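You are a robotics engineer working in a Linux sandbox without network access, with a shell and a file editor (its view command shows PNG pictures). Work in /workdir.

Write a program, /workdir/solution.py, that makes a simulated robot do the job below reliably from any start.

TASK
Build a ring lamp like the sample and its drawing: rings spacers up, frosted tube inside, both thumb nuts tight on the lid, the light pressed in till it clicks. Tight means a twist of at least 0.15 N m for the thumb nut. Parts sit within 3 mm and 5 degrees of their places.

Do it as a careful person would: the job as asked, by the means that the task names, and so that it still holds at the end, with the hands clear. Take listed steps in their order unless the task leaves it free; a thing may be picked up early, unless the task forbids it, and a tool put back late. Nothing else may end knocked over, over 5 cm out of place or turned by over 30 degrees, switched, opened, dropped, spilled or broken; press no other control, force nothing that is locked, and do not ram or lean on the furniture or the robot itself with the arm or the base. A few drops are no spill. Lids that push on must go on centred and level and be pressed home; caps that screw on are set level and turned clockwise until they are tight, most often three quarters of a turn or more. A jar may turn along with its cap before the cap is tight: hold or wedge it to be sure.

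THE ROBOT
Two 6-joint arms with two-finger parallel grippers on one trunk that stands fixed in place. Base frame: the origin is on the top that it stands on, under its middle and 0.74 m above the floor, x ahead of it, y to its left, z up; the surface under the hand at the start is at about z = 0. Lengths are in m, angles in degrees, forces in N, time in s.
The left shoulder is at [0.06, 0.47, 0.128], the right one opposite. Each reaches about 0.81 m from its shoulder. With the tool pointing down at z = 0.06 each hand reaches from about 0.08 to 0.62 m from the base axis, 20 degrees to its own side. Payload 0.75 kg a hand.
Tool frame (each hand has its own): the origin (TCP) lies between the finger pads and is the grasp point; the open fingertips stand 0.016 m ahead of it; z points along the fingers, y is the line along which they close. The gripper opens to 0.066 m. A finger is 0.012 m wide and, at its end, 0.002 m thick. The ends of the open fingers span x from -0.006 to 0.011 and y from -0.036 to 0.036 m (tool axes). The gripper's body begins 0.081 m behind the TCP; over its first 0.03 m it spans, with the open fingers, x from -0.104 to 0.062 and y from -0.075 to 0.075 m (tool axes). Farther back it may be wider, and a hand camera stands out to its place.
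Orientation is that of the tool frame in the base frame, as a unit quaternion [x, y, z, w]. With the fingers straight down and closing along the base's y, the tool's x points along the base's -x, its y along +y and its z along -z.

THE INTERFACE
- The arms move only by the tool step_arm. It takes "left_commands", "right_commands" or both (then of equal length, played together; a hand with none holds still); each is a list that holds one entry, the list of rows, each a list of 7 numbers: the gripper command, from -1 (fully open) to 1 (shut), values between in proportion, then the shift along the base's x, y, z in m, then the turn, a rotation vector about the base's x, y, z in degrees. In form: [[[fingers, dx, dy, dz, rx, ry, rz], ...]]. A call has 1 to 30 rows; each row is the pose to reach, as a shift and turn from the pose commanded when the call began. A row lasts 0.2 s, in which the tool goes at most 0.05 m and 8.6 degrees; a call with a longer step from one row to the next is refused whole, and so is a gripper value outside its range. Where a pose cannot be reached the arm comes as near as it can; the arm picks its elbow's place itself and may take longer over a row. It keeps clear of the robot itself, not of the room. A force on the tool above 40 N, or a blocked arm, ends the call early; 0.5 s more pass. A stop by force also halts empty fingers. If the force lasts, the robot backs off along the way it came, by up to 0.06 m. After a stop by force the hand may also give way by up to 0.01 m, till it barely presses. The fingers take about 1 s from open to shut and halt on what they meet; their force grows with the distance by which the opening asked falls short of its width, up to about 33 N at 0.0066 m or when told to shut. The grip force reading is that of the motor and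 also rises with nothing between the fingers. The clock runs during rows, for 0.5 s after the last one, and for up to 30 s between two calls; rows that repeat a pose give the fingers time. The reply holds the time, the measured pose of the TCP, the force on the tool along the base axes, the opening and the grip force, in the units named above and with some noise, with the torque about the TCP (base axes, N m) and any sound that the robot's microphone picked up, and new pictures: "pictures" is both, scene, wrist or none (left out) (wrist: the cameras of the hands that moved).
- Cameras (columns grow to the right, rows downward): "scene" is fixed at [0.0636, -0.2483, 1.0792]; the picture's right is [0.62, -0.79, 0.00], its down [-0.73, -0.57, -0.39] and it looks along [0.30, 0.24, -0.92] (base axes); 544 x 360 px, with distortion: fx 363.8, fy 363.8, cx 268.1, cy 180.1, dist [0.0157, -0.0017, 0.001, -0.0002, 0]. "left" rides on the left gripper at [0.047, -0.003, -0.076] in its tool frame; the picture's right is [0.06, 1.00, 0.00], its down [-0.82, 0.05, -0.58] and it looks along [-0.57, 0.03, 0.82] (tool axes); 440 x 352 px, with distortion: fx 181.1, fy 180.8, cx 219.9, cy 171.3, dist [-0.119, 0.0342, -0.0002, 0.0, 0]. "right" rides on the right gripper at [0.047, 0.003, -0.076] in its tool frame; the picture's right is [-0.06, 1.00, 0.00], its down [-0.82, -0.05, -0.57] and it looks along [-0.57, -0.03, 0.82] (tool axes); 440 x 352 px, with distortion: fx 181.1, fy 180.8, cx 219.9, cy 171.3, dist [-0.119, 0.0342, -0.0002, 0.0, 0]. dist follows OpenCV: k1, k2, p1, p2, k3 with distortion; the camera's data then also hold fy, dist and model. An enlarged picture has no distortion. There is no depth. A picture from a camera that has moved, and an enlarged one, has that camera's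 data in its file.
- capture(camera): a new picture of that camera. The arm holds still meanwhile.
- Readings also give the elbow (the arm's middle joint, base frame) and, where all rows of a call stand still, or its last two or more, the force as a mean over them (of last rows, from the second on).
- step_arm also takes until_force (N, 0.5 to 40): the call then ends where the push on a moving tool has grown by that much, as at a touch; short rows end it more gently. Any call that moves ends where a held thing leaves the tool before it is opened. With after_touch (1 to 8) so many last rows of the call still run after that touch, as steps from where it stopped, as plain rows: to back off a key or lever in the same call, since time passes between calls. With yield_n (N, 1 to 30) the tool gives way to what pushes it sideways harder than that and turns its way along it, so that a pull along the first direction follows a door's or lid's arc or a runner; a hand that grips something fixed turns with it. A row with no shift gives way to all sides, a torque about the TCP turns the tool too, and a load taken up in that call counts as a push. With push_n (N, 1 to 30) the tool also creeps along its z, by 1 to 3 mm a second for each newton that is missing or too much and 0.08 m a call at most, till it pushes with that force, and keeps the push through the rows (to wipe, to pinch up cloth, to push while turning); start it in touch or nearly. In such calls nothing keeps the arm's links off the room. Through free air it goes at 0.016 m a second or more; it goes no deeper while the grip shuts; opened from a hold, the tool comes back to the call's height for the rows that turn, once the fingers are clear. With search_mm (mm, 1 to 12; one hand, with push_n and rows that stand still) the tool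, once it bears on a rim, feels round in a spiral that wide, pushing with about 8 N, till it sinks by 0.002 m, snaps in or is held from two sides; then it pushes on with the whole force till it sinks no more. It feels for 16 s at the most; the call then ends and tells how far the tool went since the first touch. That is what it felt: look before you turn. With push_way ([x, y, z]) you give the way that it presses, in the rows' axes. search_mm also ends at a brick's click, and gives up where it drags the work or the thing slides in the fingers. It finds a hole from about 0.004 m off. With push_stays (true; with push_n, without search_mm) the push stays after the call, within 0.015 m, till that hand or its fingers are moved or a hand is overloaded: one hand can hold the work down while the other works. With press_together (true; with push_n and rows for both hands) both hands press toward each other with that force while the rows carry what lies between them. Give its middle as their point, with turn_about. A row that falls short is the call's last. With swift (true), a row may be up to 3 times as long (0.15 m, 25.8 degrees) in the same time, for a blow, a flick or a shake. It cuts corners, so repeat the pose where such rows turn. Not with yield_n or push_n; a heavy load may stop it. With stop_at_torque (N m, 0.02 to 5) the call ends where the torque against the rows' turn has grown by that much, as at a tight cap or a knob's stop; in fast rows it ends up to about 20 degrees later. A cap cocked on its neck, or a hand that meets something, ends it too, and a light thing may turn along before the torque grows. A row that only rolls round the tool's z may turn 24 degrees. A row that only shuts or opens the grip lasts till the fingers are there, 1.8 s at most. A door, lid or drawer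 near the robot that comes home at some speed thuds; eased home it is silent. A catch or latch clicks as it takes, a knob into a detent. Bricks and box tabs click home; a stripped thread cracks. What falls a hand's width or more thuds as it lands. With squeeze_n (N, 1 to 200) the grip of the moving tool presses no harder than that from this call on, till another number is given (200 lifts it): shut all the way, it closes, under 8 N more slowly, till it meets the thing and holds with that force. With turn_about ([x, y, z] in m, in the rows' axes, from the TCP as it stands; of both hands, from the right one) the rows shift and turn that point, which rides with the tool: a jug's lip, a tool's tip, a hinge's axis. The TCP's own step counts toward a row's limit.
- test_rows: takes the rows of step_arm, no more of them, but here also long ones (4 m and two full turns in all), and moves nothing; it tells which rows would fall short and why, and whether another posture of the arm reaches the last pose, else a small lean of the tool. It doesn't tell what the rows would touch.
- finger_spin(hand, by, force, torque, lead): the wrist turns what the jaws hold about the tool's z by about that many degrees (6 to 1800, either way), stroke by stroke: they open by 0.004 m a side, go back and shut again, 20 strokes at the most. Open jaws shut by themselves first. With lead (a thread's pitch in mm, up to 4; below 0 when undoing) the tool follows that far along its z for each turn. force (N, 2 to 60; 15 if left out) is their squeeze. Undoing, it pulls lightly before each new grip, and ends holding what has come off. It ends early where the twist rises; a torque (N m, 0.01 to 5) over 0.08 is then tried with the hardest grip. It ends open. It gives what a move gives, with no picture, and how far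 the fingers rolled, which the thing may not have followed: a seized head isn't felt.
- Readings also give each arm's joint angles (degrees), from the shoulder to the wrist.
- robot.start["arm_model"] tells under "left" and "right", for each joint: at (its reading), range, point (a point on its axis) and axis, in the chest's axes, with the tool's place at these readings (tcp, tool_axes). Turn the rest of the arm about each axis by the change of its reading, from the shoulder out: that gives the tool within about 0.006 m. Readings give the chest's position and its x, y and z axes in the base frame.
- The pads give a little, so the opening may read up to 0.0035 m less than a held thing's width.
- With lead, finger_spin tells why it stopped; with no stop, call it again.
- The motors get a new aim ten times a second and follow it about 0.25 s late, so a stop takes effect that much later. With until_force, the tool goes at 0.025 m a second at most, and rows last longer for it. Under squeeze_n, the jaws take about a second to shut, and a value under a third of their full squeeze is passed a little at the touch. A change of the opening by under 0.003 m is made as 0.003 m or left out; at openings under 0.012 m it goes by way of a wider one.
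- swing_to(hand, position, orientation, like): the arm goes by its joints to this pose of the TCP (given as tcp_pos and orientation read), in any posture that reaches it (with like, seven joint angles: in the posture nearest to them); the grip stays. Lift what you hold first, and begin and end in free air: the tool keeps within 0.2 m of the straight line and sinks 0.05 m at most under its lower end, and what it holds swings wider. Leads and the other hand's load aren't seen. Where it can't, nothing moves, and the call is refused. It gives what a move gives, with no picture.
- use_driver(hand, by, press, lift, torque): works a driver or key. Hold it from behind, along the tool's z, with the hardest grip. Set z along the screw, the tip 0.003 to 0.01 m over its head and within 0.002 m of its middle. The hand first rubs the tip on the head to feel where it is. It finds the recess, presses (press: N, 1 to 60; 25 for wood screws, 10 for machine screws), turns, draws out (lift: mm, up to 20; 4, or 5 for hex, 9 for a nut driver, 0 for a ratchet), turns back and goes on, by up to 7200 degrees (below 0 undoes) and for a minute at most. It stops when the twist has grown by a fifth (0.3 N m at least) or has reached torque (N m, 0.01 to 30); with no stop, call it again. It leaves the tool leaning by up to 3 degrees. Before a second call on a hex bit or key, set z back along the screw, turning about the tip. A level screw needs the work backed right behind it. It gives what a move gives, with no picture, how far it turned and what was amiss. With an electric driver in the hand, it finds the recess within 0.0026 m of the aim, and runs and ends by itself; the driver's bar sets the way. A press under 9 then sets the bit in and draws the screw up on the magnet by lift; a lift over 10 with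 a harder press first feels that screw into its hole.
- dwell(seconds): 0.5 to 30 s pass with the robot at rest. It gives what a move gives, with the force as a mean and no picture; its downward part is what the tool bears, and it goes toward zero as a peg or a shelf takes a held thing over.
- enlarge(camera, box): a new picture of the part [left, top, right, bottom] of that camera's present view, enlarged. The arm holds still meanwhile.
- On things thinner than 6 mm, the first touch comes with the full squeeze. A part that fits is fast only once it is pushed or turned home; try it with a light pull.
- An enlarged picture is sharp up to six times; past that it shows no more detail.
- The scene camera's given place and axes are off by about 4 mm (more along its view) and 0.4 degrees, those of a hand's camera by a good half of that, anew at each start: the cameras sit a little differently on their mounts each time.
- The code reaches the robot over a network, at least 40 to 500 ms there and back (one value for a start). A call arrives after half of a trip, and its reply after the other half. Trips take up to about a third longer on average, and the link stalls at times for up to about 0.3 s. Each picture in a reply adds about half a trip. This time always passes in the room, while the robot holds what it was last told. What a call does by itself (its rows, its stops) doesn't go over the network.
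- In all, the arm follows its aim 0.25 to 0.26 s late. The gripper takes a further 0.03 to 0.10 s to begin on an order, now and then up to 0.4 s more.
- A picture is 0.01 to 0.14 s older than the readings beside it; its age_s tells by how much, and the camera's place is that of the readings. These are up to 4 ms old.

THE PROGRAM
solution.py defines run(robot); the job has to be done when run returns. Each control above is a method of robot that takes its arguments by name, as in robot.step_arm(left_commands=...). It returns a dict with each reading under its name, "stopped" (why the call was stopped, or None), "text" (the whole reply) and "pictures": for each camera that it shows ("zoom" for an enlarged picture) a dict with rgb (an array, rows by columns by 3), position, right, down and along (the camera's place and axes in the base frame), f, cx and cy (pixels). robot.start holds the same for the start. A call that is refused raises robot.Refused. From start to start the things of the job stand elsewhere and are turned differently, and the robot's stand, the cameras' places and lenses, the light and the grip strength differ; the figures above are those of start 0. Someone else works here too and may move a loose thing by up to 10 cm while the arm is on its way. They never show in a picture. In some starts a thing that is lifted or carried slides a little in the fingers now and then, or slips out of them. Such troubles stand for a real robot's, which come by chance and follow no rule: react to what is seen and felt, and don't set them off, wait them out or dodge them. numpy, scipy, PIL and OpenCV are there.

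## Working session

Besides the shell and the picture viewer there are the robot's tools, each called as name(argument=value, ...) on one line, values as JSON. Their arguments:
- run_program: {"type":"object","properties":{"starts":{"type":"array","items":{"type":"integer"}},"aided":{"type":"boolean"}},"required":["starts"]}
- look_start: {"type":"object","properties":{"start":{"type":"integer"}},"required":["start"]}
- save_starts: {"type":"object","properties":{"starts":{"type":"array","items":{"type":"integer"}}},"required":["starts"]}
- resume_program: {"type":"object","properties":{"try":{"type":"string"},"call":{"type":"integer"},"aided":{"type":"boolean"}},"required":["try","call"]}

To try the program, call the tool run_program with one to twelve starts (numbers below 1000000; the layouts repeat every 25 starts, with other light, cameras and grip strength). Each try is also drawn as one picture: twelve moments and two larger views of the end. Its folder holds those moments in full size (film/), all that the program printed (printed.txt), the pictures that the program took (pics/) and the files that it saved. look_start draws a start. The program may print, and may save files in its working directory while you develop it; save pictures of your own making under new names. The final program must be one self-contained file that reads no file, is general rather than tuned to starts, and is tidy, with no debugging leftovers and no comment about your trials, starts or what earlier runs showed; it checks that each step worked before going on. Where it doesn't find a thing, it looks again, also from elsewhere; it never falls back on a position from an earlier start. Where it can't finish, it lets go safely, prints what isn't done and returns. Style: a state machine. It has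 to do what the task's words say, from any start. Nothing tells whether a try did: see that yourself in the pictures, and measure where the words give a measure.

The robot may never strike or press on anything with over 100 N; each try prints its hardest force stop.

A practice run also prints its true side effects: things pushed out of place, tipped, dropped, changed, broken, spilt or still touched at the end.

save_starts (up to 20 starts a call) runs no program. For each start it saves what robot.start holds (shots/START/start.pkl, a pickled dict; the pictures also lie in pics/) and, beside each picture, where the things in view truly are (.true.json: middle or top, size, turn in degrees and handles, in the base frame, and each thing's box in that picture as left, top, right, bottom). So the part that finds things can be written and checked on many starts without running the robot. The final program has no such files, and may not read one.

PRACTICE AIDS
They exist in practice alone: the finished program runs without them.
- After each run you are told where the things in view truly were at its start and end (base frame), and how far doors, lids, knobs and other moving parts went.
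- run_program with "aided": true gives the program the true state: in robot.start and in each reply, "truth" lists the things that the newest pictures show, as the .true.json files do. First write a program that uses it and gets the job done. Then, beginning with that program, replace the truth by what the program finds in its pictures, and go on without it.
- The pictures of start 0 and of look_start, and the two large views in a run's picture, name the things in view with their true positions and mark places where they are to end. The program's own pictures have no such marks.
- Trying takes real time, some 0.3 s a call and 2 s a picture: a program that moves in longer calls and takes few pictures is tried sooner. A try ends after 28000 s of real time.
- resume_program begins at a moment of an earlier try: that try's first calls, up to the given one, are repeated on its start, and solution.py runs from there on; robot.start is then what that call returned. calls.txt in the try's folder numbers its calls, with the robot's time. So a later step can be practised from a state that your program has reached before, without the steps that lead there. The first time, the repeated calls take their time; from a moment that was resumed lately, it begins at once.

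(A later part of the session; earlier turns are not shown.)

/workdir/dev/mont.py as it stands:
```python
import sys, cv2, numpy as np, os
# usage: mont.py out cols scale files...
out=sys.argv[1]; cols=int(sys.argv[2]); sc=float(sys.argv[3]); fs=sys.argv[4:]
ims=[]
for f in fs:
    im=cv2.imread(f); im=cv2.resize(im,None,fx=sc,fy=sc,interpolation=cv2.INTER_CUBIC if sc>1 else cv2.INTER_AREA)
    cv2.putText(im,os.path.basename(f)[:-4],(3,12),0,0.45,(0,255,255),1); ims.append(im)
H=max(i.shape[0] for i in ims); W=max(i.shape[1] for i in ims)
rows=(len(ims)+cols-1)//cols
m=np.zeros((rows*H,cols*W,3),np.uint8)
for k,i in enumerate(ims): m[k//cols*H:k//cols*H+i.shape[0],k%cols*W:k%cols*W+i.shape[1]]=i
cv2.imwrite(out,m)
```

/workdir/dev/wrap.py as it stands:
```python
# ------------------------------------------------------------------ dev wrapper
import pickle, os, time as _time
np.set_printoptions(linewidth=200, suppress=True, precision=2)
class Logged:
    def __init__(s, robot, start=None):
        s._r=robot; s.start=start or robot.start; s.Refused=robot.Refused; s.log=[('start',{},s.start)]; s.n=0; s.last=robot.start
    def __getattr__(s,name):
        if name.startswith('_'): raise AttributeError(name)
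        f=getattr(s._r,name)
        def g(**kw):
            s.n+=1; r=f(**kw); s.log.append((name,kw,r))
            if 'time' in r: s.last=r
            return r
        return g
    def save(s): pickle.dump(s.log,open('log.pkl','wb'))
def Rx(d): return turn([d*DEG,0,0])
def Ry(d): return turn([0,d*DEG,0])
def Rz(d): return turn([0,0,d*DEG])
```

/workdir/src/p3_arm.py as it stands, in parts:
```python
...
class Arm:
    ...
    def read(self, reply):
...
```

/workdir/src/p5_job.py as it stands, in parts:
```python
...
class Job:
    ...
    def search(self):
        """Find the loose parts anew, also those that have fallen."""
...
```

```bash
cd /workdir; awk '/step 7 check/{f=1} f' runs/050_start48/notes.txt | grep -v " seen " | cut -c1-170 | head -124;  ls runs/050_start48 | grep -E "^o0[23]" | tail -22
```

```text
[266] t=971 step 7 check
    lamp [ 0.33  0.35 -0.   -0.   -0.    0.02] 0.6 322 [([0.32, 0.011, 0.078], -85.0, 0)] -85.1
    placed [ 0.14  0.1  -0.31 -0.17  0.01  0.  ] 0.71 170
[268] t=982 step 8 choose
    plan right tube [ 0.    6.17 -1.14] [ 110.4  -110.4    29.58] [0.31 0.01 0.24] [0.   0.04 0.49]
[268] t=982 step 8 pick
    before [ 0.13 -0.03  1.95 -0.01 -0.    0.  ] 0.95 91
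    before [-0.02  0.16 -0.45 -0.01 -0.01  0.  ] 0.96 92
    opening 0.0463 0.0478 [ 0.43  0.31 -1.03  0.12 -0.03  0.05]
[276] t=1008 step 8 bring
    foot 0.79
    in hand [-0.14 -0.21 -0.19 -0.05  0.17 -0.  ] 0.94 64
    lamp [ 0.01 -0.08  0.   -0.    0.    0.  ] 0.66 159
[278] t=1016 step 8 sink
    stroke 9.0 0 [ 3.28  0.91  2.98 -0.55  0.33 -0.31] [0. 0. 0. 0. 0. 0.] [6.6 9.7 2.9]
    stroke 9.0 14 [ 0.96 -0.17  8.45 -0.11  0.07 -0.2 ] [-2.95 -0.82  5.42  0.5  -0.3   0.28] [6.1 9.6 3.8]
    stroke -8.0 0 [ 0.92  0.03 -6.75  0.01 -0.   -0.1 ] [-3.53 -0.72  5.75  0.56 -0.34  0.4 ] [5.3 8.6 2.8]
    stroke -14.0 0 [  0.32  -0.13 -14.01   0.03   0.01  -0.12] [-4.08 -0.74  5.75  0.55 -0.34  0.46] [ 6.5 10.   3.2]
    stroke -20.0 0 [ -0.38  -0.   -19.97  -0.04   0.1   -0.11] [-4.27 -0.66  5.75  0.53 -0.35  0.53] [6.3 9.  2.4]
    stroke -26.0 0 [ -0.5    0.52 -23.56   0.16  -0.1    0.08] [-4.05 -0.66  5.75  0.56 -0.4   0.59] [5.1 7.4 2.6]
    stroke -32.0 0 [ -0.84  -0.04 -30.     0.1   -0.06   0.25] [-3.74 -0.97  5.75  0.46 -0.34  0.54] [5.8 8.5 1.6]
    stroke -38.0 0 [ -1.15   0.09 -35.86   0.09  -0.06   0.32] [-3.24 -0.95  5.75  0.4  -0.31  0.39] [5.6 7.9 1.7]
    stroke -44.0 0 [ -1.04   0.02 -38.55   0.2   -0.11   0.21] [-2.55 -1.    5.75  0.35 -0.27  0.2 ] [3.8 5.4 1.7]
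    stroke -50.0 0 [ -0.96  -0.14 -43.22   0.32  -0.19   0.27] [-1.93 -1.01  5.75  0.23 -0.2   0.07] [4.  4.9 2.2]
    stroke -56.0 0 [  0.    -0.12 -46.05   0.3   -0.24  -0.18] [-1.35 -0.93  5.75  0.04 -0.09 -0.09] [2.4 3.1 1.5]
    stroke -62.0 0 [ -0.64  -0.9  -52.04   0.15  -0.5    0.15] [-1.36 -0.86  5.75 -0.14  0.06  0.02] [ 0.2 -1.2 -0.2]
    stroke -68.0 0 [ -1.16  -0.27 -53.54   0.4   -0.07   0.19] [-0.97 -0.32  5.75 -0.24  0.36 -0.07] [-0.2  1.2  2.2]
    stroke -74.0 0 [ -0.1    0.06 -59.77   0.34  -0.22  -0.21] [-0.28 -0.16  5.75 -0.48  0.4  -0.18] [0.6 1.  2.8]
    stroke -80.0 0 [  0.72  -0.14 -65.46  -0.08  -0.14  -0.28] [-0.22 -0.19  5.75 -0.68  0.53 -0.06] [1.5 0.9 2.7]
    stroke -86.0 0 [  0.39   1.2  -68.91   0.28  -0.17  -0.04] [-0.65 -0.11  5.75 -0.63  0.62  0.11] [ 0.  -1.4  3.8]
    stroke -92.0 0 [ -0.54   3.34 -69.22   0.95  -0.01   0.18] [-0.88 -0.82  5.75 -0.8   0.72  0.14] [ 1.6  3.2 10.5]
    stroke -83.0 20 [  0.46  -0.2  -68.82  -0.34  -0.02   0.17] [-0.88 -0.82  5.75 -0.8   0.72  0.14] [1.8 0.8 2.4]
    stroke -89.0 0 [ -0.72   3.07 -70.34   0.68   0.07   0.11] [-1.16 -0.71  5.75 -0.59  0.73  0.04] [2.4 4.9 9. ]
    stroke -95.0 0 [ -1.33   2.92 -70.54   1.14  -0.14   0.05] [-0.72 -2.55  5.75 -1.    0.69 -0.03] [ 1.7  4.8 10.1]
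    stroke -86.0 20 [ -1.64   0.39 -69.81  -0.02   0.32   0.26] [-0.72 -2.55  5.75 -1.    0.69 -0.03] [1.5 2.7 4.7]
    stroke -92.0 0 [ -2.22   3.23 -70.72   0.69   0.03   0.27] [ 0.26 -2.79  5.75 -0.99  0.49 -0.19] [1.6 3.  8.7]
    stroke -83.0 20 [ -0.3   -1.5  -68.33  -0.52   0.03  -0.07] [ 0.26 -2.79  5.75 -0.99  0.49 -0.19] [0.2 1.6 1.8]
    stroke -89.0 0 [ -0.47   1.7  -69.57   0.69  -0.    -0.25] [ 0.44 -1.89  5.75 -0.67  0.47 -0.15] [2.  1.9 8.8]
    stroke -80.0 20 [  0.29  -0.12 -68.13  -0.37   0.04  -0.07] [ 0.44 -1.89  5.75 -0.67  0.47 -0.15] [2.  4.  1.8]
    stroke -86.0 0 [  0.19   1.76 -70.37   0.42   0.04  -0.16] [ 0.27 -1.82  5.75 -0.45  0.45 -0.1 ] [4.  5.5 7.6]
    stroke -92.0 0 [ -0.53   2.21 -70.65   1.04  -0.2   -0.05] [ 0.16 -2.87  5.75 -0.71  0.42 -0.01] [2.  4.2 8.9]
    stroke -83.0 20 [ -1.31  -1.68 -68.61  -0.17  -0.12  -0.03] [ 0.16 -2.87  5.75 -0.71  0.42 -0.01] [ 0.1 -0.6  1.1]
    stroke -89.0 0 [ -0.44  -0.05 -69.67   0.29  -0.21   0.12] [ 0.94 -1.87  5.75 -0.61  0.49  0.01] [-0.1  0.9  6. ]
    stroke -80.0 20 [  0.79  -0.82 -64.93  -0.08  -0.02  -0.07] [ 0.94 -1.87  5.75 -0.61  0.49  0.01] [-0.8  0.8  2.7]
    stroke -86.0 0 [  0.89  -0.78 -69.6    0.01  -0.09  -0.1 ] [ 0.47 -1.38  5.75 -0.56  0.51  0.05] [ 0.  -1.3  4.9]
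    stroke -92.0 0 [  0.25   1.36 -69.76   0.73  -0.3    0.27] [-0.07 -0.91  5.75 -0.57  0.56  0.12] [-1.5 -0.9  6.6]
    stroke -83.0 20 [ -0.49   0.68 -70.15  -0.26   0.23   0.24] [-0.07 -0.91  5.75 -0.57  0.56  0.12] [0.4 1.1 3.4]
    stroke -89.0 0 [ -0.91   3.48 -70.97   1.04   0.04   0.36] [ 0.22 -1.31  5.75 -0.41  0.42 -0.03] [2.6 5.  8.7]
    stroke -80.0 20 [ -0.6    0.69 -64.88   0.18   0.01   0.19] [ 0.22 -1.31  5.75 -0.41  0.42 -0.03] [-0.8  0.1  2.2]
    stroke -86.0 0 [ -0.81   0.34 -70.06   0.28  -0.05   0.16] [ 0.59 -1.73  5.75 -0.52  0.42 -0.14] [0.5 1.4 6.4]
    stroke -92.0 0 [ -0.97   2.15 -70.08   0.7   -0.24   0.02] [ 1.07 -1.93  5.75 -0.69  0.45 -0.24] [0.1 1.6 9.1]
    stroke -83.0 20 [  0.65   0.05 -69.14  -0.28  -0.03  -0.1 ] [ 1.07 -1.93  5.75 -0.69  0.45 -0.24] [0.5 2.1 2.1]
    stroke -89.0 0 [  0.46   2.   -70.81   0.43  -0.12  -0.2 ] [ 0.68 -1.96  5.75 -0.52  0.46 -0.18] [1.5 4.6 7.9]
    stroke -95.0 0 [ -0.36   3.08 -71.47   1.34  -0.42  -0.11] [ 0.4  -3.16  5.75 -0.77  0.53 -0.06] [ 1.8  5.5 10.6]
    stroke -86.0 20 [ -1.57   0.02 -70.2    0.02  -0.13   0.05] [ 0.4  -3.16  5.75 -0.77  0.53 -0.06] [-1.1  1.8  3.4]
    stroke -92.0 0 [ -1.31   1.7  -70.9    0.89  -0.09   0.15] [ 1.35 -3.17  5.75 -0.78  0.61 -0.09] [0.9 3.4 8.6]
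    stroke -83.0 20 [  0.41  -1.58 -67.49  -0.07  -0.05   0.08] [ 1.35 -3.17  5.75 -0.78  0.61 -0.09] [-0.6  1.7  2.7]
    stroke -89.0 0 [  0.84  -0.26 -70.08   0.18  -0.07  -0.1 ] [ 1.1  -2.23  5.75 -0.74  0.64 -0.14] [-0.2 -0.1  6.8]
    stroke -95.0 0 [  0.54   1.19 -70.35   0.78  -0.11  -0.11] [ 0.6  -2.07  5.75 -0.85  0.69 -0.08] [ 0.7  0.8 11.8]
    stroke -86.0 20 [  0.86  -0.   -70.46  -0.07   0.15  -0.04] [ 0.6  -2.07  5.75 -0.85  0.69 -0.08] [2.4 3.  5.1]
    stroke -92.0 0 [  0.67   2.45 -71.12   0.71   0.14  -0.12] [ 0.08 -2.07  5.75 -0.81  0.6  -0.05] [0.9 4.2 8.2]
    stroke -83.0 20 [ -0.74  -0.18 -66.98  -0.34   0.14   0.22] [ 0.08 -2.07  5.75 -0.81  0.6  -0.05] [-0.7  0.2  2.4]
    stroke -89.0 0 [ -0.69   1.59 -71.05   0.35   0.11  -0.13] [ 0.52 -1.96  5.75 -0.6   0.52 -0.19] [1.6 3.5 7. ]
    stroke -95.0 0 [ -1.41   3.14 -71.64   1.07  -0.22   0.03] [ 0.94 -2.91  5.75 -0.81  0.45 -0.11] [ 2.1  4.6 10.1]
    stroke -86.0 20 [  0.35  -1.48 -70.5   -0.36   0.05  -0.08] [ 0.94 -2.91  5.75 -0.81  0.45 -0.11] [0.5 0.7 4.4]
    stroke -92.0 0 [  0.46   0.56 -70.98   0.35  -0.04  -0.18] [ 0.73 -2.02  5.75 -0.59  0.42 -0.06] [-1.5  0.1  7.2]
    stroke -83.0 20 [ -0.53   0.56 -70.9   -0.33  -0.01   0.17] [ 0.73 -2.02  5.75 -0.59  0.42 -0.06] [1.6 3.5 3.9]
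    stroke -89.0 0 [ -0.04   2.63 -71.43   0.62  -0.01   0.09] [ 1.05 -2.36  5.75 -0.39  0.43 -0.16] [2.2 4.7 7.1]
    stroke -80.0 20 [  0.05  -0.58 -65.93  -0.26  -0.09   0.16] [ 1.05 -2.36  5.75 -0.39  0.43 -0.16] [0.9 2.2 3. ]
    stroke -86.0 0 [ -0.53   1.02 -70.11   0.52   0.3   -0.16] [ 1.02 -2.01  5.75 -0.24  0.48 -0.25] [3.  3.6 7.5]
    stroke -92.0 0 [ -0.85   1.19 -70.29   1.2    0.02  -0.16] [ 1.34 -2.62  5.75 -0.55  0.3  -0.16] [ 0.1  1.3 10.5]
    stroke -83.0 20 [  0.3   -0.35 -67.93  -0.02  -0.07  -0.19] [ 1.34 -2.62  5.75 -0.55  0.3  -0.16] [0.3 2.  1.4]
    stroke -89.0 0 [  0.52  -0.02 -71.02   0.17  -0.19  -0.31] [ 1.16 -2.41  5.75 -0.54  0.34 -0.05] [1.6 2.1 6.7]
    stroke -95.0 0 [  0.12   1.62 -71.35   0.83  -0.41   0.4 ] [ 0.85 -2.4   5.75 -0.65  0.46  0.14] [0.6 2.1 7.9]
    stroke -86.0 20 [ -1.25  -0.47 -69.98  -0.3   -0.07   0.41] [ 0.85 -2.4   5.75 -0.65  0.46  0.14] [0.1 1.6 1.9]
    stroke -92.0 0 [ -0.83   3.14 -71.7    1.05  -0.08   0.15] [ 1.6  -2.12  5.75 -0.47  0.5  -0.11] [0.9 5.  9.5]
    stroke -98.0 0 [ -1.11   3.05 -71.8    1.15  -0.13   0.06] [ 2.09 -4.    5.75 -1.1   0.55 -0.2 ] [ 2.2  4.4 10.5]
    stroke -89.0 20 [  1.33  -1.5  -70.69  -0.17   0.12  -0.3 ] [ 2.09 -4.    5.75 -1.1   0.55 -0.2 ] [1.2 1.7 6.8]
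    stroke -95.0 0 [  0.84   1.26 -70.89   0.81  -0.05   0.34] [ 1.29 -3.1   5.75 -0.99  0.47 -0.02] [ 1.2  1.6 10. ]
    stroke -86.0 20 [  0.21  -0.62 -71.09  -0.53   0.24  -0.19] [ 1.29 -3.1   5.75 -0.99  0.47 -0.02] [2.  3.9 5.9]
    stroke -92.0 0 [ -0.66   2.86 -72.22   0.71  -0.16   0.38] [ 1.17 -2.73  5.75 -0.68  0.33  0.1 ] [3.2 5.2 6.1]
    stroke -83.0 20 [ -0.23  -0.66 -68.13  -0.33  -0.17   0.13] [ 1.17 -2.73  5.75 -0.68  0.33  0.1 ] [0.8 0.8 2.4]
    stroke -89.0 0 [ -0.23   0.68 -71.22   0.03  -0.32   0.16] [ 1.31 -2.34  5.75 -0.48  0.43  0.02] [0.9 3.1 7. ]
    stroke -95.0 0 [ -0.44   2.06 -71.44   0.9   -0.24   0.11] [ 1.44 -2.74  5.75 -0.5   0.63 -0.08] [ 0.4  1.2 10.3]
    stroke -86.0 20 [  0.77  -1.07 -70.9   -0.18   0.12  -0.31] [ 1.44 -2.74  5.75 -0.5   0.63 -0.08] [0.6 1.  2.2]
    stroke -92.0 0 [  0.29   1.8  -72.03   0.82  -0.21   0.29] [ 0.98 -2.1   5.75 -0.39  0.55  0.11] [2.2 2.8 7.3]
    stroke -83.0 20 [ -1.04   0.06 -70.64  -0.26   0.23   0.24] [ 0.98 -2.1   5.75 -0.39  0.55  0.11] [1.2 3.4 2.2]
    stroke -89.0 0 [ -0.24   0.91 -71.54   0.29  -0.05   0.16] [ 1.61 -2.14  5.75 -0.23  0.41 -0.03] [0.2 1.3 5.7]
    stroke -80.0 20 [  0.46  -0.61 -65.97   0.08   0.15  -0.03] [ 1.61 -2.14  5.75 -0.23  0.41 -0.03] [1.1 2.  2.5]
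[355] t=1147 step 8 check
    lamp [-0.56 -0.33 -0.    0.    0.    0.58] 0.42 229 [([0.32, 0.011, 0.078], -84.0, 0)] -84.5
    lamp [-0.56 -0.33 -0.    0.    0.    0.58] 0.42 229 [([0.32, 0.011, 0.078], -84.0, 0)] -84.5
    lamp [-0.58 -0.33  0.    0.    0.    0.57] 0.42 228 [([0.32, 0.011, 0.078], -84.0, 0)] -84.5
    lamp [-0.58 -0.33  0.    0.    0.    0.57] 0.42 228 [([0.32, 0.011, 0.078], -84.0, 0)] -84.5
    placed [-4.76  0.8  36.52 -0.   -0.    0.  ] 0.68 65
[358] t=1161 step 8 reseat
    opening 0.0462 0.0478 [ 1.62 -0.75  3.31  0.47 -0.49 -0.15]
    stroke -89.0 20 [ -3.24   4.38 -56.21   2.6   -0.33   0.04] [ 1.61 -2.14  5.75 -0.23  0.41 -0.03] [-1.2  0.9 15. ]
[369] t=1215 step 8 check
    lamp [ 0.22 -0.44 -0.    0.    0.   -0.08] 0.46 245 [([0.32, 0.011, 0.078], -84.0, 0)] -84.6
    lamp [ 0.22 -0.44 -0.    0.    0.   -0.08] 0.46 245 [([0.32, 0.011, 0.078], -84.0, 0)] -84.6
    lamp [ 0.27 -0.41 -0.   -0.    0.   -0.03] 0.45 240 [([0.32, 0.011, 0.078], -84.0, 0)] -84.5
    lamp [ 0.27 -0.41 -0.   -0.    0.   -0.03] 0.45 240 [([0.32, 0.011, 0.078], -84.0, 0)] -84.5
    placed [-5.12 -2.98 49.03  0.   -0.    0.  ] 0.54 52
[372] t=1229 step 8 reseat
    opening 0.0468 0.0478 [-0.2  -0.15  1.38  0.33  0.03  0.18]
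    stroke -87.0 20 [ -5.19  11.17 -41.17   4.68  -1.61   0.61] [ 1.61 -2.14  5.75 -0.23  0.41 -0.03] [ 0.3  6.9 18.5]
[380] t=1280 step 8 check
    lamp [-0.87 -1.04  0.    0.    0.   -0.73] 0.32 163 [([0.32, 0.011, 0.078], -85.0, 0)] -85.3
    lamp [-0.87 -1.04  0.    0.    0.   -0.73] 0.32 163 [([0.32, 0.011, 0.078], -85.0, 0)] -85.3
    lamp [-0.91 -1.13  0.    0.   -0.   -0.58] 0.32 165 [([0.32, 0.011, 0.078], -85.0, 0)] -85.1
    lamp [-0.91 -1.13  0.    0.   -0.   -0.58] 0.32 165 [([0.32, 0.011, 0.078], -85.0, 0)] -85.1
    placed [ -7.9   -6.37 110.28   0.     0.     0.  ] 0.18 16
    SETBACK the tube is not in its place
[383] t=1294 step 8 recover
[389] t=1333 step 8 search
    fallen tube [  30.27 -389.09   23.9 ] [  41.56 -101.02 -101.02] 0.25 99
    fallen tube [116.46 469.81  23.9 ] [ 41.6  100.98 100.98] 0.24 106
    fallen tube [ 97.72 433.13  23.9 ] [90.  -0.1 -0.1] 0.21 44
    fallen tube [ 97.93 526.69  23.9 ] [  0.23 127.18 127.18] 0.26 65
    fallen tube [  93.24 -539.48   23.9 ] [90.   -0.28 -0.28] 0.24 76
    fallen tube [ 97.96 516.    23.9 ] [  0.15 127.21 127.21] 0.26 87
    fallen tube [  92.61 -531.72   23.9 ] [90.   -0.28 -0.28] 0.23 97
[429] t=1510 step 8 choose
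o0248_lamp6_1.jpg
o0248_placed6.jpg
o0249_look7.jpg
o0250_look7.jpg
o0260_held7.jpg
o0264_held7.jpg
o0268_lamp7_0.jpg
o0268_lamp7_1.jpg
o0268_placed7.jpg
o0269_look8.jpg
o0270_look8.jpg
o0277_beside8.jpg
o0277_held8.jpg
o0358_lamp8_0.jpg
o0358_lamp8_1.jpg
o0358_placed8.jpg
o0372_lamp8_0.jpg
o0372_lamp8_1.jpg
o0372_placed8.jpg
o0383_lamp8_0.jpg
o0383_lamp8_1.jpg
o0383_placed8.jpg
```

```bash
cd /workdir; R=runs/050_start41; python dev/mont.py out/m1.png 3 0.62 $R/o0211_held4.jpg $R/o0216_held4.jpg $R/o0226_lamp4_0.jpg $R/o0226_lamp4_1.jpg $R/o0262_lamp4_0.jpg $R/o0262_lamp4_1.jpg; R=runs/050_start47; python dev/mont.py out/m2.png 3 0.62 $R/o0155_held4.jpg $R/o0166_lamp4_0.jpg $R/o0166_lamp4_1.jpg runs/050_start48/o0358_lamp8_0.jpg runs/050_start48/o0358_lamp8_1.jpg runs/050_start48/o0383_lamp8_0.jpg
```

```text
(no output)
```

View /workdir/out/m1.png

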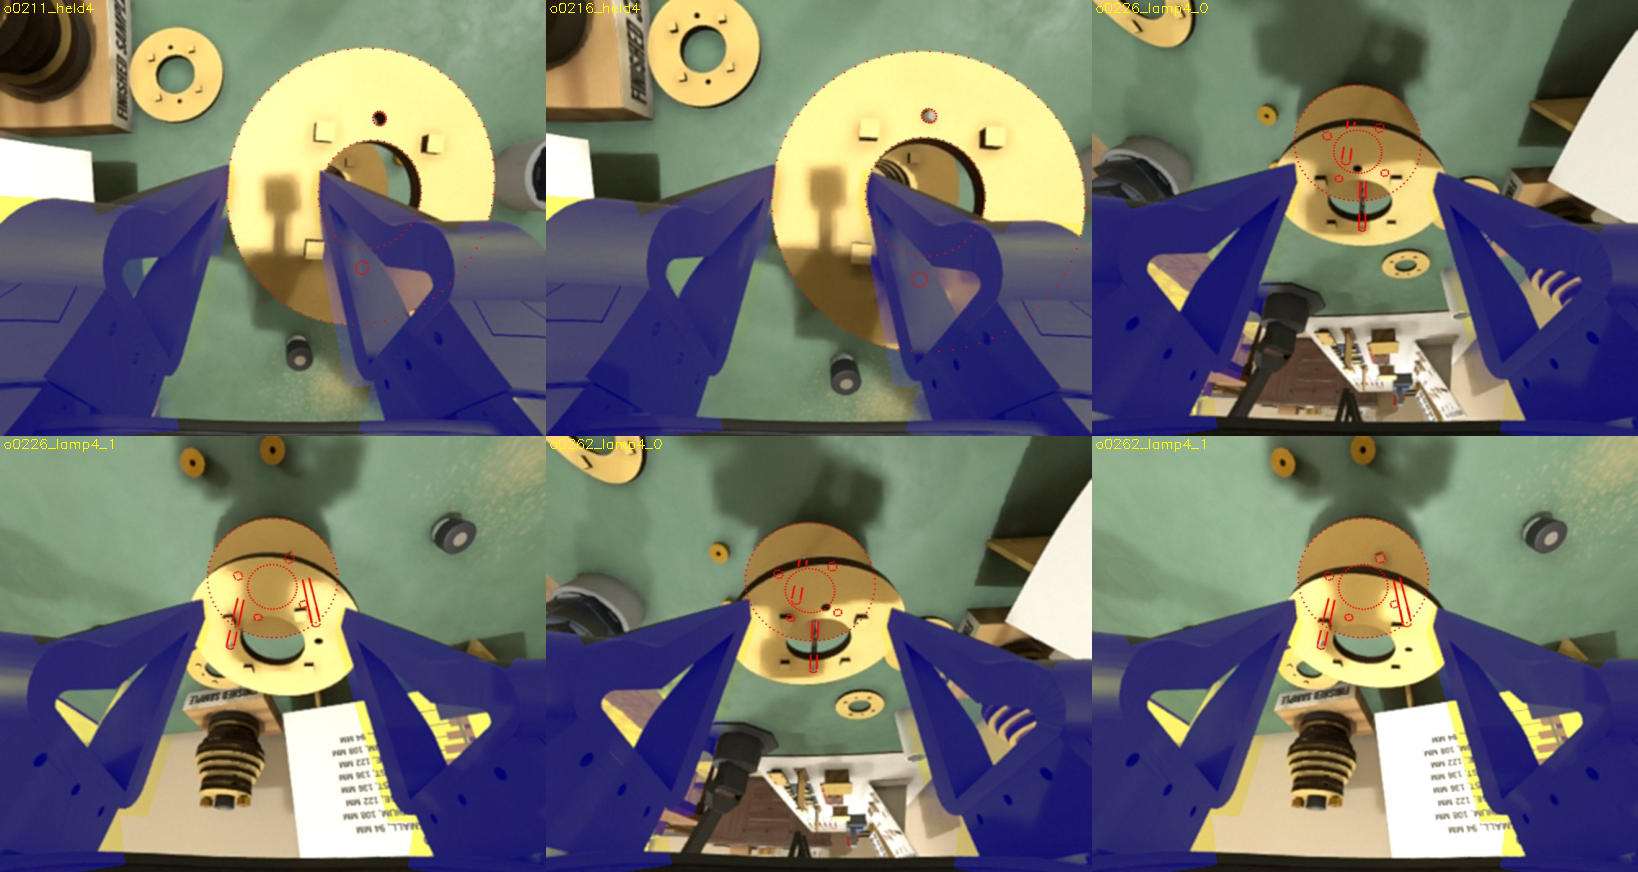

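View /workdir/out/m2.png

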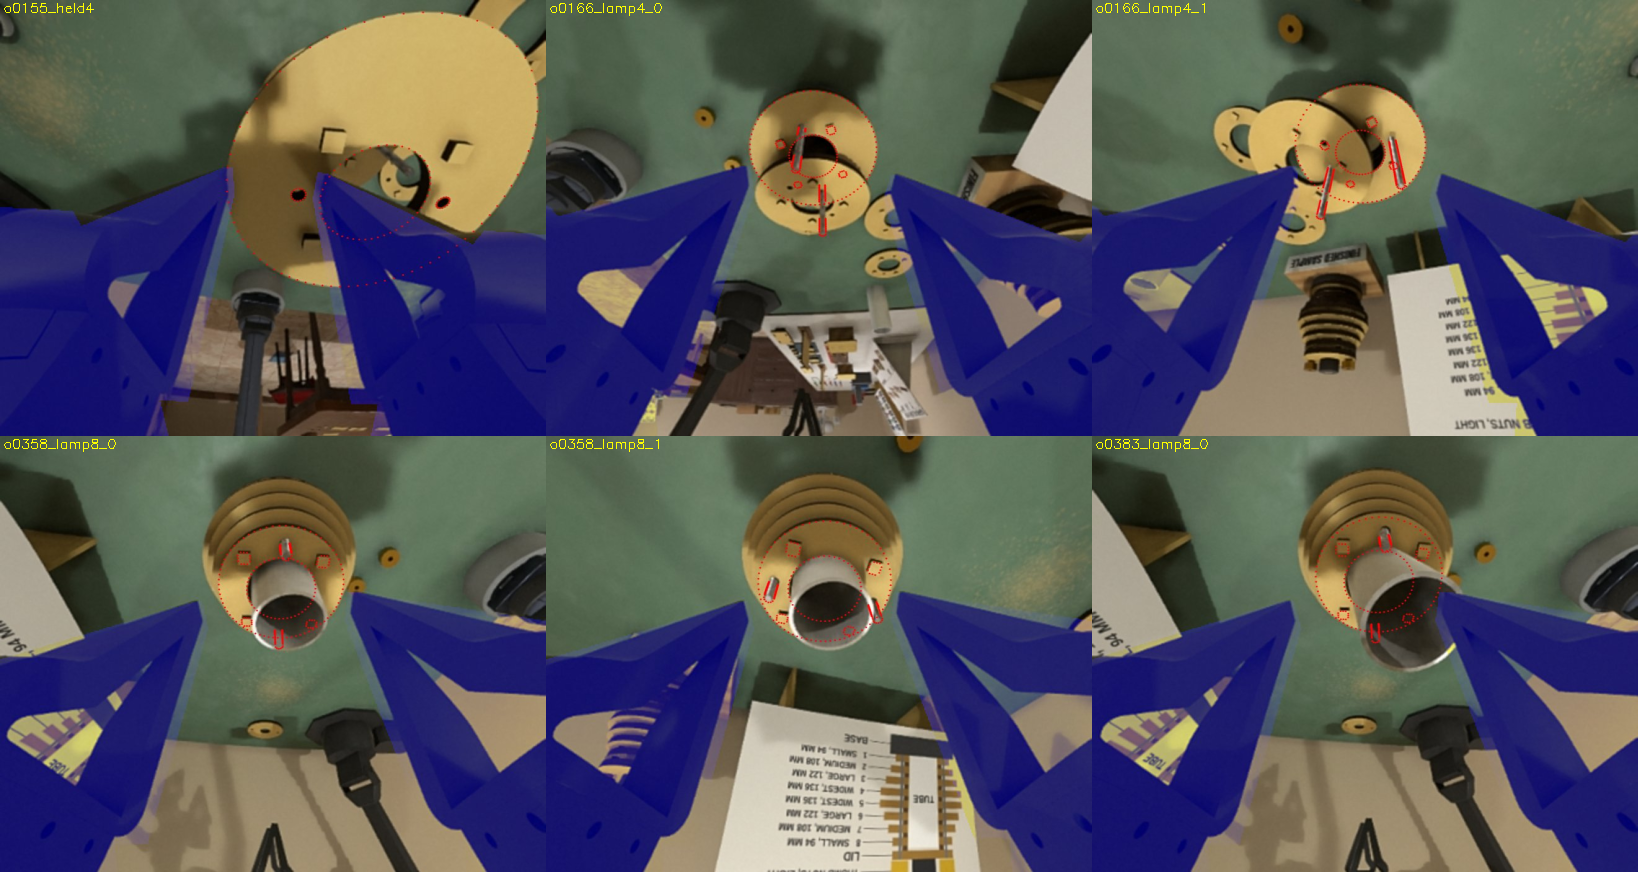

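```bash
cd /workdir; cat dev/lib.py | head -40; cat > dev/s1.py <<'E'
import glob,re
for f in sorted(glob.glob('/workdir/runs/0[345]*_start*/notes.txt')):
    L=open(f).read().split('\n'); st=''; hand=''; plan=''
    for i,l in enumerate(L):
        if l.startswith('['): st=l
        if l.strip().startswith('plan'): plan=' '.join(l.split()[1:3]); hand=''
        if 'in hand' in l:
            v=[float(x) for x in re.search(r'\[(.*)\]',l).group(1).split()]
            hand=v
            if abs(v[2])>2.5 or max(map(abs,v[3:]))>4 or max(map(abs,v[:2]))>2.5: print(f.split('/')[-2],st,plan,'slid',v)
        if l.strip().startswith('stop') and 'left the tool' in l: print(f.split('/')[-2],st,plan,'OUT',l.split()[4])
E
python dev/s1.py | cut -c1-150
```

```text
import glob,sys,pickle,time
exec(''.join(open(f).read() for f in sorted(glob.glob('/workdir/src/p*.py')))+open('/workdir/dev/wrap.py').read()+open('/workdir/dev/x2.py').read())
def load(run): return pickle.load(open(f'/workdir/runs/{run}/log.pkl','rb'))
def reading(r,h): return Pose(r[h+'_tcp_pos'],Rotation.from_quat(r[h+'_orientation']).as_matrix())
def qof(c,r,h): return c.solve(reading(r,h),np.array(r[h+'_joint angles'])[JOINTS]*DEG,c.nominal,False)[0]
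def ck(run,n):
    _mod(); j=pickle.load(open(f'/workdir/runs/{run}/ck_{n:04d}.pkl','rb'))[0]
    for a in j.arms: a.snapped=False
    return j
def overlay(name,view,items,k=2):
    im=cv2.resize(np.clip(view.rgb,0,255).astype(np.uint8)[...,::-1],None,fx=k,fy=k,interpolation=cv2.INTER_CUBIC).copy()
    im[cv2.resize(view.clear,None,fx=k,fy=k)<0.5,0]=110
    for o,p in items:
        o=o(p.inverse().place(view.pose.p)) if callable(o) else o
        o=joined(*o.values()) if isinstance(o,dict) else o
        for u in view.project(p.place(o[0])): cv2.circle(im,tuple(np.clip((u+0.5)*k*16-8,-1e6,1e6).astype(int).tolist()),12,(0,0,255),-1,cv2.LINE_AA,4)
    cv2.imwrite(f'/workdir/out/{name}.png',im)
Exp=Job
033_start5 [400] t=1396 step 10 screw  OUT 18
034_start5 [495] t=1678 step 11 bring left nut slid [1.28, -0.71, 4.17, 0.0, 0.0, -0.0]
035_start5 [485] t=1651 step 11 pick left nut OUT 5
035_start5 [542] t=1864 step 11 bring left nut slid [-0.69, 1.1, -4.37, -0.0, 0.0, 0.0]
036_start0 [388] t=1296 step 9 bring left lid slid [-2.9, 0.25, -0.42, 0.1, -0.21, -2.21]
036_start3 [41] t=187 step 0 thread left small slid [0.17, -0.04, -4.98, 0.21, 3.02, 0.23]
036_start3 [94] t=394 step 0 bring left small slid [0.11, -0.06, -3.29, 0.57, 1.67, 0.16]
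036_start4 [153] t=507 step 5 bring right large slid [4.87, -1.86, 0.25, -0.2, -0.78, -4.71]
036_start4 [238] t=753 step 9 bring left lid slid [-3.62, 0.82, 0.08, 0.44, 0.67, -3.23]
036_start6 [322] t=1087 step 9 bring left lid slid [-3.66, -0.27, -0.5, 0.39, -0.12, -2.54]
036_start7 [334] t=1227 step 9 bring left lid slid [-4.41, 0.49, -0.1, -0.04, -0.56, -3.69]
037_start10 [337] t=1249 step 9 bring left lid slid [-4.34, 0.02, 0.13, 0.2, 0.22, -4.14]
037_start13 [180] t=681 step 6 bring right medium slid [-5.89, -0.14, 0.22, 0.41, -1.55, 6.04]
037_start13 [250] t=920 step 9 bring left lid slid [-3.62, 0.77, -0.1, 0.21, 0.04, -2.45]
037_start17 [160] t=686 step 2 bring left large slid [-5.06, 1.23, -0.13, 0.25, -0.1, -4.58]
037_start23 [223] t=894 step 8 bring right tube slid [0.07, -0.81, -5.82, 3.09, 0.14, 0.01]
037_start3 [146] t=585 step 4 bring right widest slid [0.21, -0.1, -2.97, -0.1, 1.13, -0.0]
037_start3 [186] t=727 step 6 thread right medium slid [0.01, 0.06, -3.0, -0.05, 1.27, 0.18]
037_start3 [270] t=1026 step 9 bring left lid slid [-3.38, 0.67, -0.33, 0.3, 0.3, -3.42]
037_start4 [165] t=622 step 5 bring right large slid [5.97, -2.4, -0.13, -0.21, -1.56, -6.49]
037_start4 [325] t=1220 step 9 bring left lid slid [-3.88, 0.69, 0.03, 0.42, 0.22, -3.54]
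037_start6 [60] t=246 step 0 pick left small OUT 5
037_start6 [127] t=548 step 0 thread right small slid [0.62, 0.06, -7.6, -0.79, 4.31, 0.53]
037_start6 [165] t=689 step 2 bring left large slid [-4.01, -1.07, 0.24, 0.08, -0.93, -3.8]
037_start6 [183] t=754 step 3 bring left widest OUT 13
037_start6 [384] t=1576 step 9 bring left lid slid [-3.42, -0.02, -0.18, -0.75, 1.4, -0.92]
037_start7 [406] t=1658 step 9 bring left lid slid [-3.62, 0.4, -0.29, -0.23, -0.41, -3.73]
038_start10 [314] t=1113 step 9 bring left lid slid [-3.01, -0.12, 0.0, 0.52, -0.01, -2.73]
038_start12 [385] t=1290 step 9 bring left lid slid [3.54, -0.58, -0.78, -0.48, -2.38, 1.88]
038_start14 [273] t=1069 step 7 thread left small slid [0.53, 0.52, 3.34, -3.85, 0.71, 1.75]
038_start14 [348] t=1281 step 9 bring left lid slid [-3.0, 0.52, 0.12, 0.39, -0.02, -2.66]
038_start15 [270] t=920 step 9 bring left lid slid [-2.74, 0.17, -0.25, 0.27, 0.21, -2.65]
038_start16 [105] t=402 step 2 thread left large slid [-0.46, 0.23, -4.51, -0.36, -2.3, -0.14]
038_start16 [128] t=479 step 3 thread right widest slid [-4.55, 4.02, -10.41, -4.86, 0.43, 1.45]
038_start16 [149] t=548 step 4 bring left widest slid [1.71, 5.36, 0.36, -1.05, 0.54, -5.19]
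038_start16 [176] t=629 step 5 bring right large slid [3.42, -1.0, -0.24, -1.95, -5.52, -4.47]
038_start16 [274] t=905 step 9 bring left lid slid [-4.27, 0.28, 0.09, 0.16, 0.05, -5.17]
038_start17 [105] t=398 step 2 bring left large slid [-6.63, 1.78, -0.4, 0.14, 0.18, -6.03]
038_start17 [267] t=890 step 9 bring left lid slid [-4.42, 0.07, -0.71, 0.33, -0.03, -4.42]
038_start23 [91] t=388 step 1 bring left medium slid [0.06, 0.05, -3.26, 0.04, 1.23, 0.2]
038_start23 [133] t=535 step 3 bring right widest slid [-0.02, -0.11, -3.43, -0.73, 0.84, -0.25]
038_start23 [298] t=1180 step 6 bring right medium slid [0.1, 0.05, -3.99, -0.24, 1.68, 0.03]
038_start23 [375] t=1418 step 9 bring left lid slid [-3.54, -0.42, -0.17, 0.36, -0.01, -3.13]
038_start8 [345] t=1169 step 9 bring left lid slid [-3.18, 0.19, -0.12, 0.45, 0.16, -2.55]
042_start11 [55] t=264 step 0 shift left light slid [-0.41, 1.55, 2.55, 0.0, 0.0, -0.0]
042_start11 [271] t=1015 step 9 bring left lid slid [-2.86, -0.36, -0.12, 0.44, 0.13, -3.1]
042_start18 [110] t=479 step 2 thread left large slid [-0.1, -0.05, -2.66, 0.18, 1.26, 0.46]
042_start18 [166] t=694 step 5 bring right large slid [0.09, 0.1, -4.29, -0.34, 0.87, -0.38]
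042_start18 [168] t=706 step 5 thread right large slid [-0.01, 0.04, -3.08, -0.46, 0.52, 0.09]
042_start18 [283] t=1084 step 9 bring left lid slid [-3.63, -0.54, 0.01, 0.4, 0.25, -2.56]
042_start18 [515] t=1840 step 11 bring right nut slid [0.29, -1.0, -4.4, 0.0, -0.0, 0.0]
042_start19 [262] t=862 step 9 bring left lid slid [-5.06, -0.94, -0.28, -0.08, 0.02, -5.23]
042_start20 [274] t=1008 step 9 bring left lid slid [-2.83, 0.23, -0.21, 0.38, 0.1, -2.25]
042_start21 [256] t=936 step 9 bring left lid slid [-3.97, -0.75, -0.23, 0.25, -0.37, -3.22]
042_start22 [71] t=286 step 0 bring left small slid [-0.87, -0.17, -5.83, -0.33, 3.75, 0.25]
042_start22 [88] t=343 step 1 bring left medium slid [-0.0, 0.0, -5.74, 0.4, 1.83, 0.33]
042_start22 [218] t=765 step 8 pick right tube OUT 5
042_start22 [289] t=1056 step 8 bring right tube slid [-0.19, -0.71, -2.7, 0.75, -0.39, 0.0]
042_start22 [393] t=1432 step 9 bring left lid slid [3.25, 0.71, -0.42, 0.14, -0.41, 2.9]
042_start24 [127] t=494 step 3 bring right widest slid [0.42, -0.24, -3.73, -0.44, 1.15, -0.14]
042_start24 [172] t=654 step 5 thread right large OUT 8
042_start24 [242] t=956 step 5 bring right large slid [3.76, 0.7, -0.05, 1.3, -3.23, -5.7]
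042_start9 [265] t=865 step 9 bring left lid slid [-3.43, -0.43, -0.23, 0.31, 0.36, -3.35]
043_start1 [53] t=250 step 0 recover left large slid [-0.11, 0.25, 9.24, 0.03, -0.02, 0.22]
043_start12 [90] t=362 step 0 recover left large slid [-0.15, 0.08, 9.14, -0.24, -0.21, -0.26]
043_start3 [53] t=257 step 0 recover right large slid [0.27, 0.27, 5.58, 0.21, 1.23, 0.06]
043_start3 [90] t=362 step 0 recover right large slid [-0.45, 0.01, -5.24, 0.0, 0.0, -0.0]
043_start7 [89] t=366 step 0 recover left large slid [-0.16, 0.35, 8.89, 0.09, 0.05, 0.02]
044_start7 [255] t=951 step 0 shift left nut slid [2.11, -0.1, -5.23, 0.0, 0.0, 0.0]
045_start7 [224] t=869 step 0 shift right nut slid [2.58, 1.91, -5.91, -0.0, 0.0, -0.0]
046_start25 [73] t=299 step 0 bring left small slid [-0.13, -0.08, -3.76, 0.52, 0.74, 0.07]
046_start25 [208] t=829 step 4 bring right widest slid [0.22, -0.11, -3.57, -0.5, 0.78, -0.17]
046_start25 [310] t=1135 step 9 pick left lid OUT 5
046_start25 [375] t=1421 step 9 bring left lid slid [3.91, -0.14, -0.34, 0.24, -0.63, 3.84]
046_start25 [406] t=1518 step 10 screw left nut OUT 3
046_start25 [825] t=2545 step 12 bring left light slid [-0.02, -0.12, -3.26, -0.0, -0.0, -0.0]
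046_start26 [271] t=929 step 9 bring left lid slid [-3.66, 0.32, -0.14, 0.47, 0.16, -3.42]
046_start26 [623] t=1673 step 12 bring left light slid [0.08, -0.47, -5.45, -0.0, -0.0, -0.0]
046_start27 [74] t=297 step 0 bring left small slid [0.0, -0.29, -5.97, 0.95, 2.46, 0.23]
046_start27 [172] t=610 step 4 bring right widest OUT 18
046_start27 [238] t=894 step 4 bring right widest slid [0.69, -0.21, -4.89, -0.85, -1.87, -0.71]
046_start27 [260] t=971 step 5 bring left large slid [-5.06, 1.0, -0.15, 0.29, 0.4, -4.73]
046_start27 [392] t=1363 step 9 bring left lid slid [-4.59, -0.07, 0.02, 0.27, -0.08, -5.04]
046_start27 [483] t=1713 step 9 bring left lid slid [3.47, 0.19, -0.33, 0.09, -0.1, 3.02]
046_start27 [877] t=2552 step 12 bring left light slid [0.3, 0.12, -4.32, -0.0, -0.0, -0.0]
046_start28 [257] t=1007 step 7 thread left small slid [0.12, 0.27, 3.8, -1.96, 0.55, -0.9]
046_start29 [165] t=622 step 5 bring right large slid [3.68, -1.34, 0.54, -0.18, -1.19, -4.15]
046_start29 [259] t=928 step 9 bring left lid slid [-4.92, 0.93, -0.11, 0.23, -0.11, -4.82]
046_start30 [163] t=668 step 5 bring right large slid [0.3, 0.04, -3.53, -0.48, 0.4, 0.08]
046_start30 [181] t=735 step 6 bring right medium slid [-0.42, 0.01, -3.81, -0.13, 0.58, 0.12]
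046_start30 [266] t=1040 step 9 bring left lid slid [-4.56, -0.19, 0.06, 0.26, 0.22, -2.62]
046_start31 [104] t=389 step 2 bring left large slid [-3.36, -0.88, 0.44, 0.08, -1.01, -3.58]
046_start31 [280] t=924 step 9 bring left lid slid [-3.64, -0.3, -0.2, 0.47, -0.13, -2.91]
046_start32 [328] t=1184 step 9 bring left lid slid [-3.18, 0.65, 0.2, 0.02, -0.66, -2.57]
048_start33 [332] t=1182 step 9 bring left lid slid [-3.46, -0.04, -0.1, 0.48, -0.39, -3.19]
048_start33 [342] t=1213 step 10 pick left nut OUT 7
048_start33 [805] t=2284 step 12 bring right light slid [0.19, 0.26, -4.3, -0.0, 0.0, -0.0]
048_start34 [183] t=740 step 4 bring right widest slid [0.73, 0.09, -7.2, -1.62, 1.37, -0.19]
048_start34 [301] t=1090 step 9 bring left lid slid [-4.21, -0.43, -0.1, 0.45, 0.18, -3.43]
048_start35 [265] t=896 step 9 bring left lid slid [-4.35, 0.1, 0.05, 0.26, 0.22, -4.07]
048_start36 [264] t=922 step 9 bring left lid slid [-4.2, -0.43, 0.01, -0.23, -0.03, -4.7]
048_start37 [90] t=364 step 1 thread right medium slid [0.05, -0.06, -4.25, -0.33, 1.9, -0.21]
048_start37 [125] t=491 step 3 bring right widest slid [0.06, -0.03, -6.29, -0.37, 2.49, -0.11]
048_start37 [200] t=747 step 7 bring left small slid [-1.05, 0.29, -6.23, 1.03, 2.17, 0.15]
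048_start37 [221] t=817 step 8 bring right tube slid [1.98, 6.5, -9.46, -2.02, 0.65, -0.03]
048_start37 [286] t=969 step 9 bring left lid slid [4.05, -0.76, -1.09, -0.84, -5.16, 2.91]
048_start38 [300] t=1178 step 6 bring right medium slid [-6.29, -0.14, 0.53, 0.26, -0.82, 7.32]
048_start38 [376] t=1403 step 9 bring left lid slid [-4.16, 0.6, -0.26, 0.65, -0.07, -4.03]
048_start39 [332] t=1212 step 9 bring left lid slid [-3.67, 0.77, 0.02, -0.02, 0.03, -2.89]
048_start40 [159] t=654 step 2 bring left large slid [-0.18, 0.11, -4.06, 0.61, 0.43, -0.14]
048_start40 [180] t=728 step 3 bring right widest slid [-0.05, -0.08, -6.77, -1.19, 1.73, -0.11]
048_start40 [324] t=1154 step 9 bring left lid slid [-4.5, 0.37, 0.12, -0.12, 0.03, -4.1]
050_start41 [211] t=892 step 4 thread left widest slid [1.32, -0.37, 10.26, 10.05, 8.57, -0.47]
050_start41 [216] t=905 step 4 recover left widest OUT 9
050_start42 [70] t=289 step 0 thread left small slid [-0.19, 0.27, -2.95, 0.32, -2.27, -0.06]
050_start42 [86] t=337 step 1 bring left medium OUT 5
050_start42 [104] t=422 step 1 recover left medium slid [-2.08, 0.64, 3.88, 2.62, 8.0, 3.38]
050_start42 [190] t=774 step 2 bring left large slid [-4.91, 1.34, -0.08, 0.36, 0.49, -4.5]
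050_start42 [250] t=984 step 5 pick right large OUT 10
050_start42 [339] t=1332 step 6 bring left medium slid [0.19, 0.1, -3.82, 0.33, -1.99, 0.2]
050_start42 [421] t=1568 step 9 bring left lid slid [-4.1, 0.25, 0.31, 0.1, -0.06, -4.86]
050_start43 [71] t=294 step 0 bring left small slid [-0.07, -0.02, -3.78, 0.12, 2.01, 0.15]
050_start43 [277] t=917 step 9 bring left lid slid [-3.02, -0.45, 0.03, 0.29, -0.01, -3.39]
050_start43 [753] t=1819 step 12 bring left light slid [-0.24, 0.67, -3.0, 0.0, 0.0, 0.0]
050_start44 [128] t=607 step 0 thread right small slid [-1.25, -0.65, 6.97, 2.69, 0.2, -0.16]
050_start44 [335] t=1318 step 9 bring left lid slid [-4.48, -1.01, 0.48, -0.05, 0.31, -4.39]
050_start45 [269] t=938 step 9 bring left lid slid [-4.45, 0.36, -0.46, -0.04, -0.39, -4.18]
050_start46 [258] t=881 step 9 bring left lid slid [-3.93, -0.69, -0.04, 0.24, -0.06, -2.46]
050_start47 [154] t=568 step 4 bring left widest slid [0.39, 0.31, -5.05, 1.19, -1.69, 0.01]
050_start47 [155] t=574 step 4 thread left widest OUT 3
```

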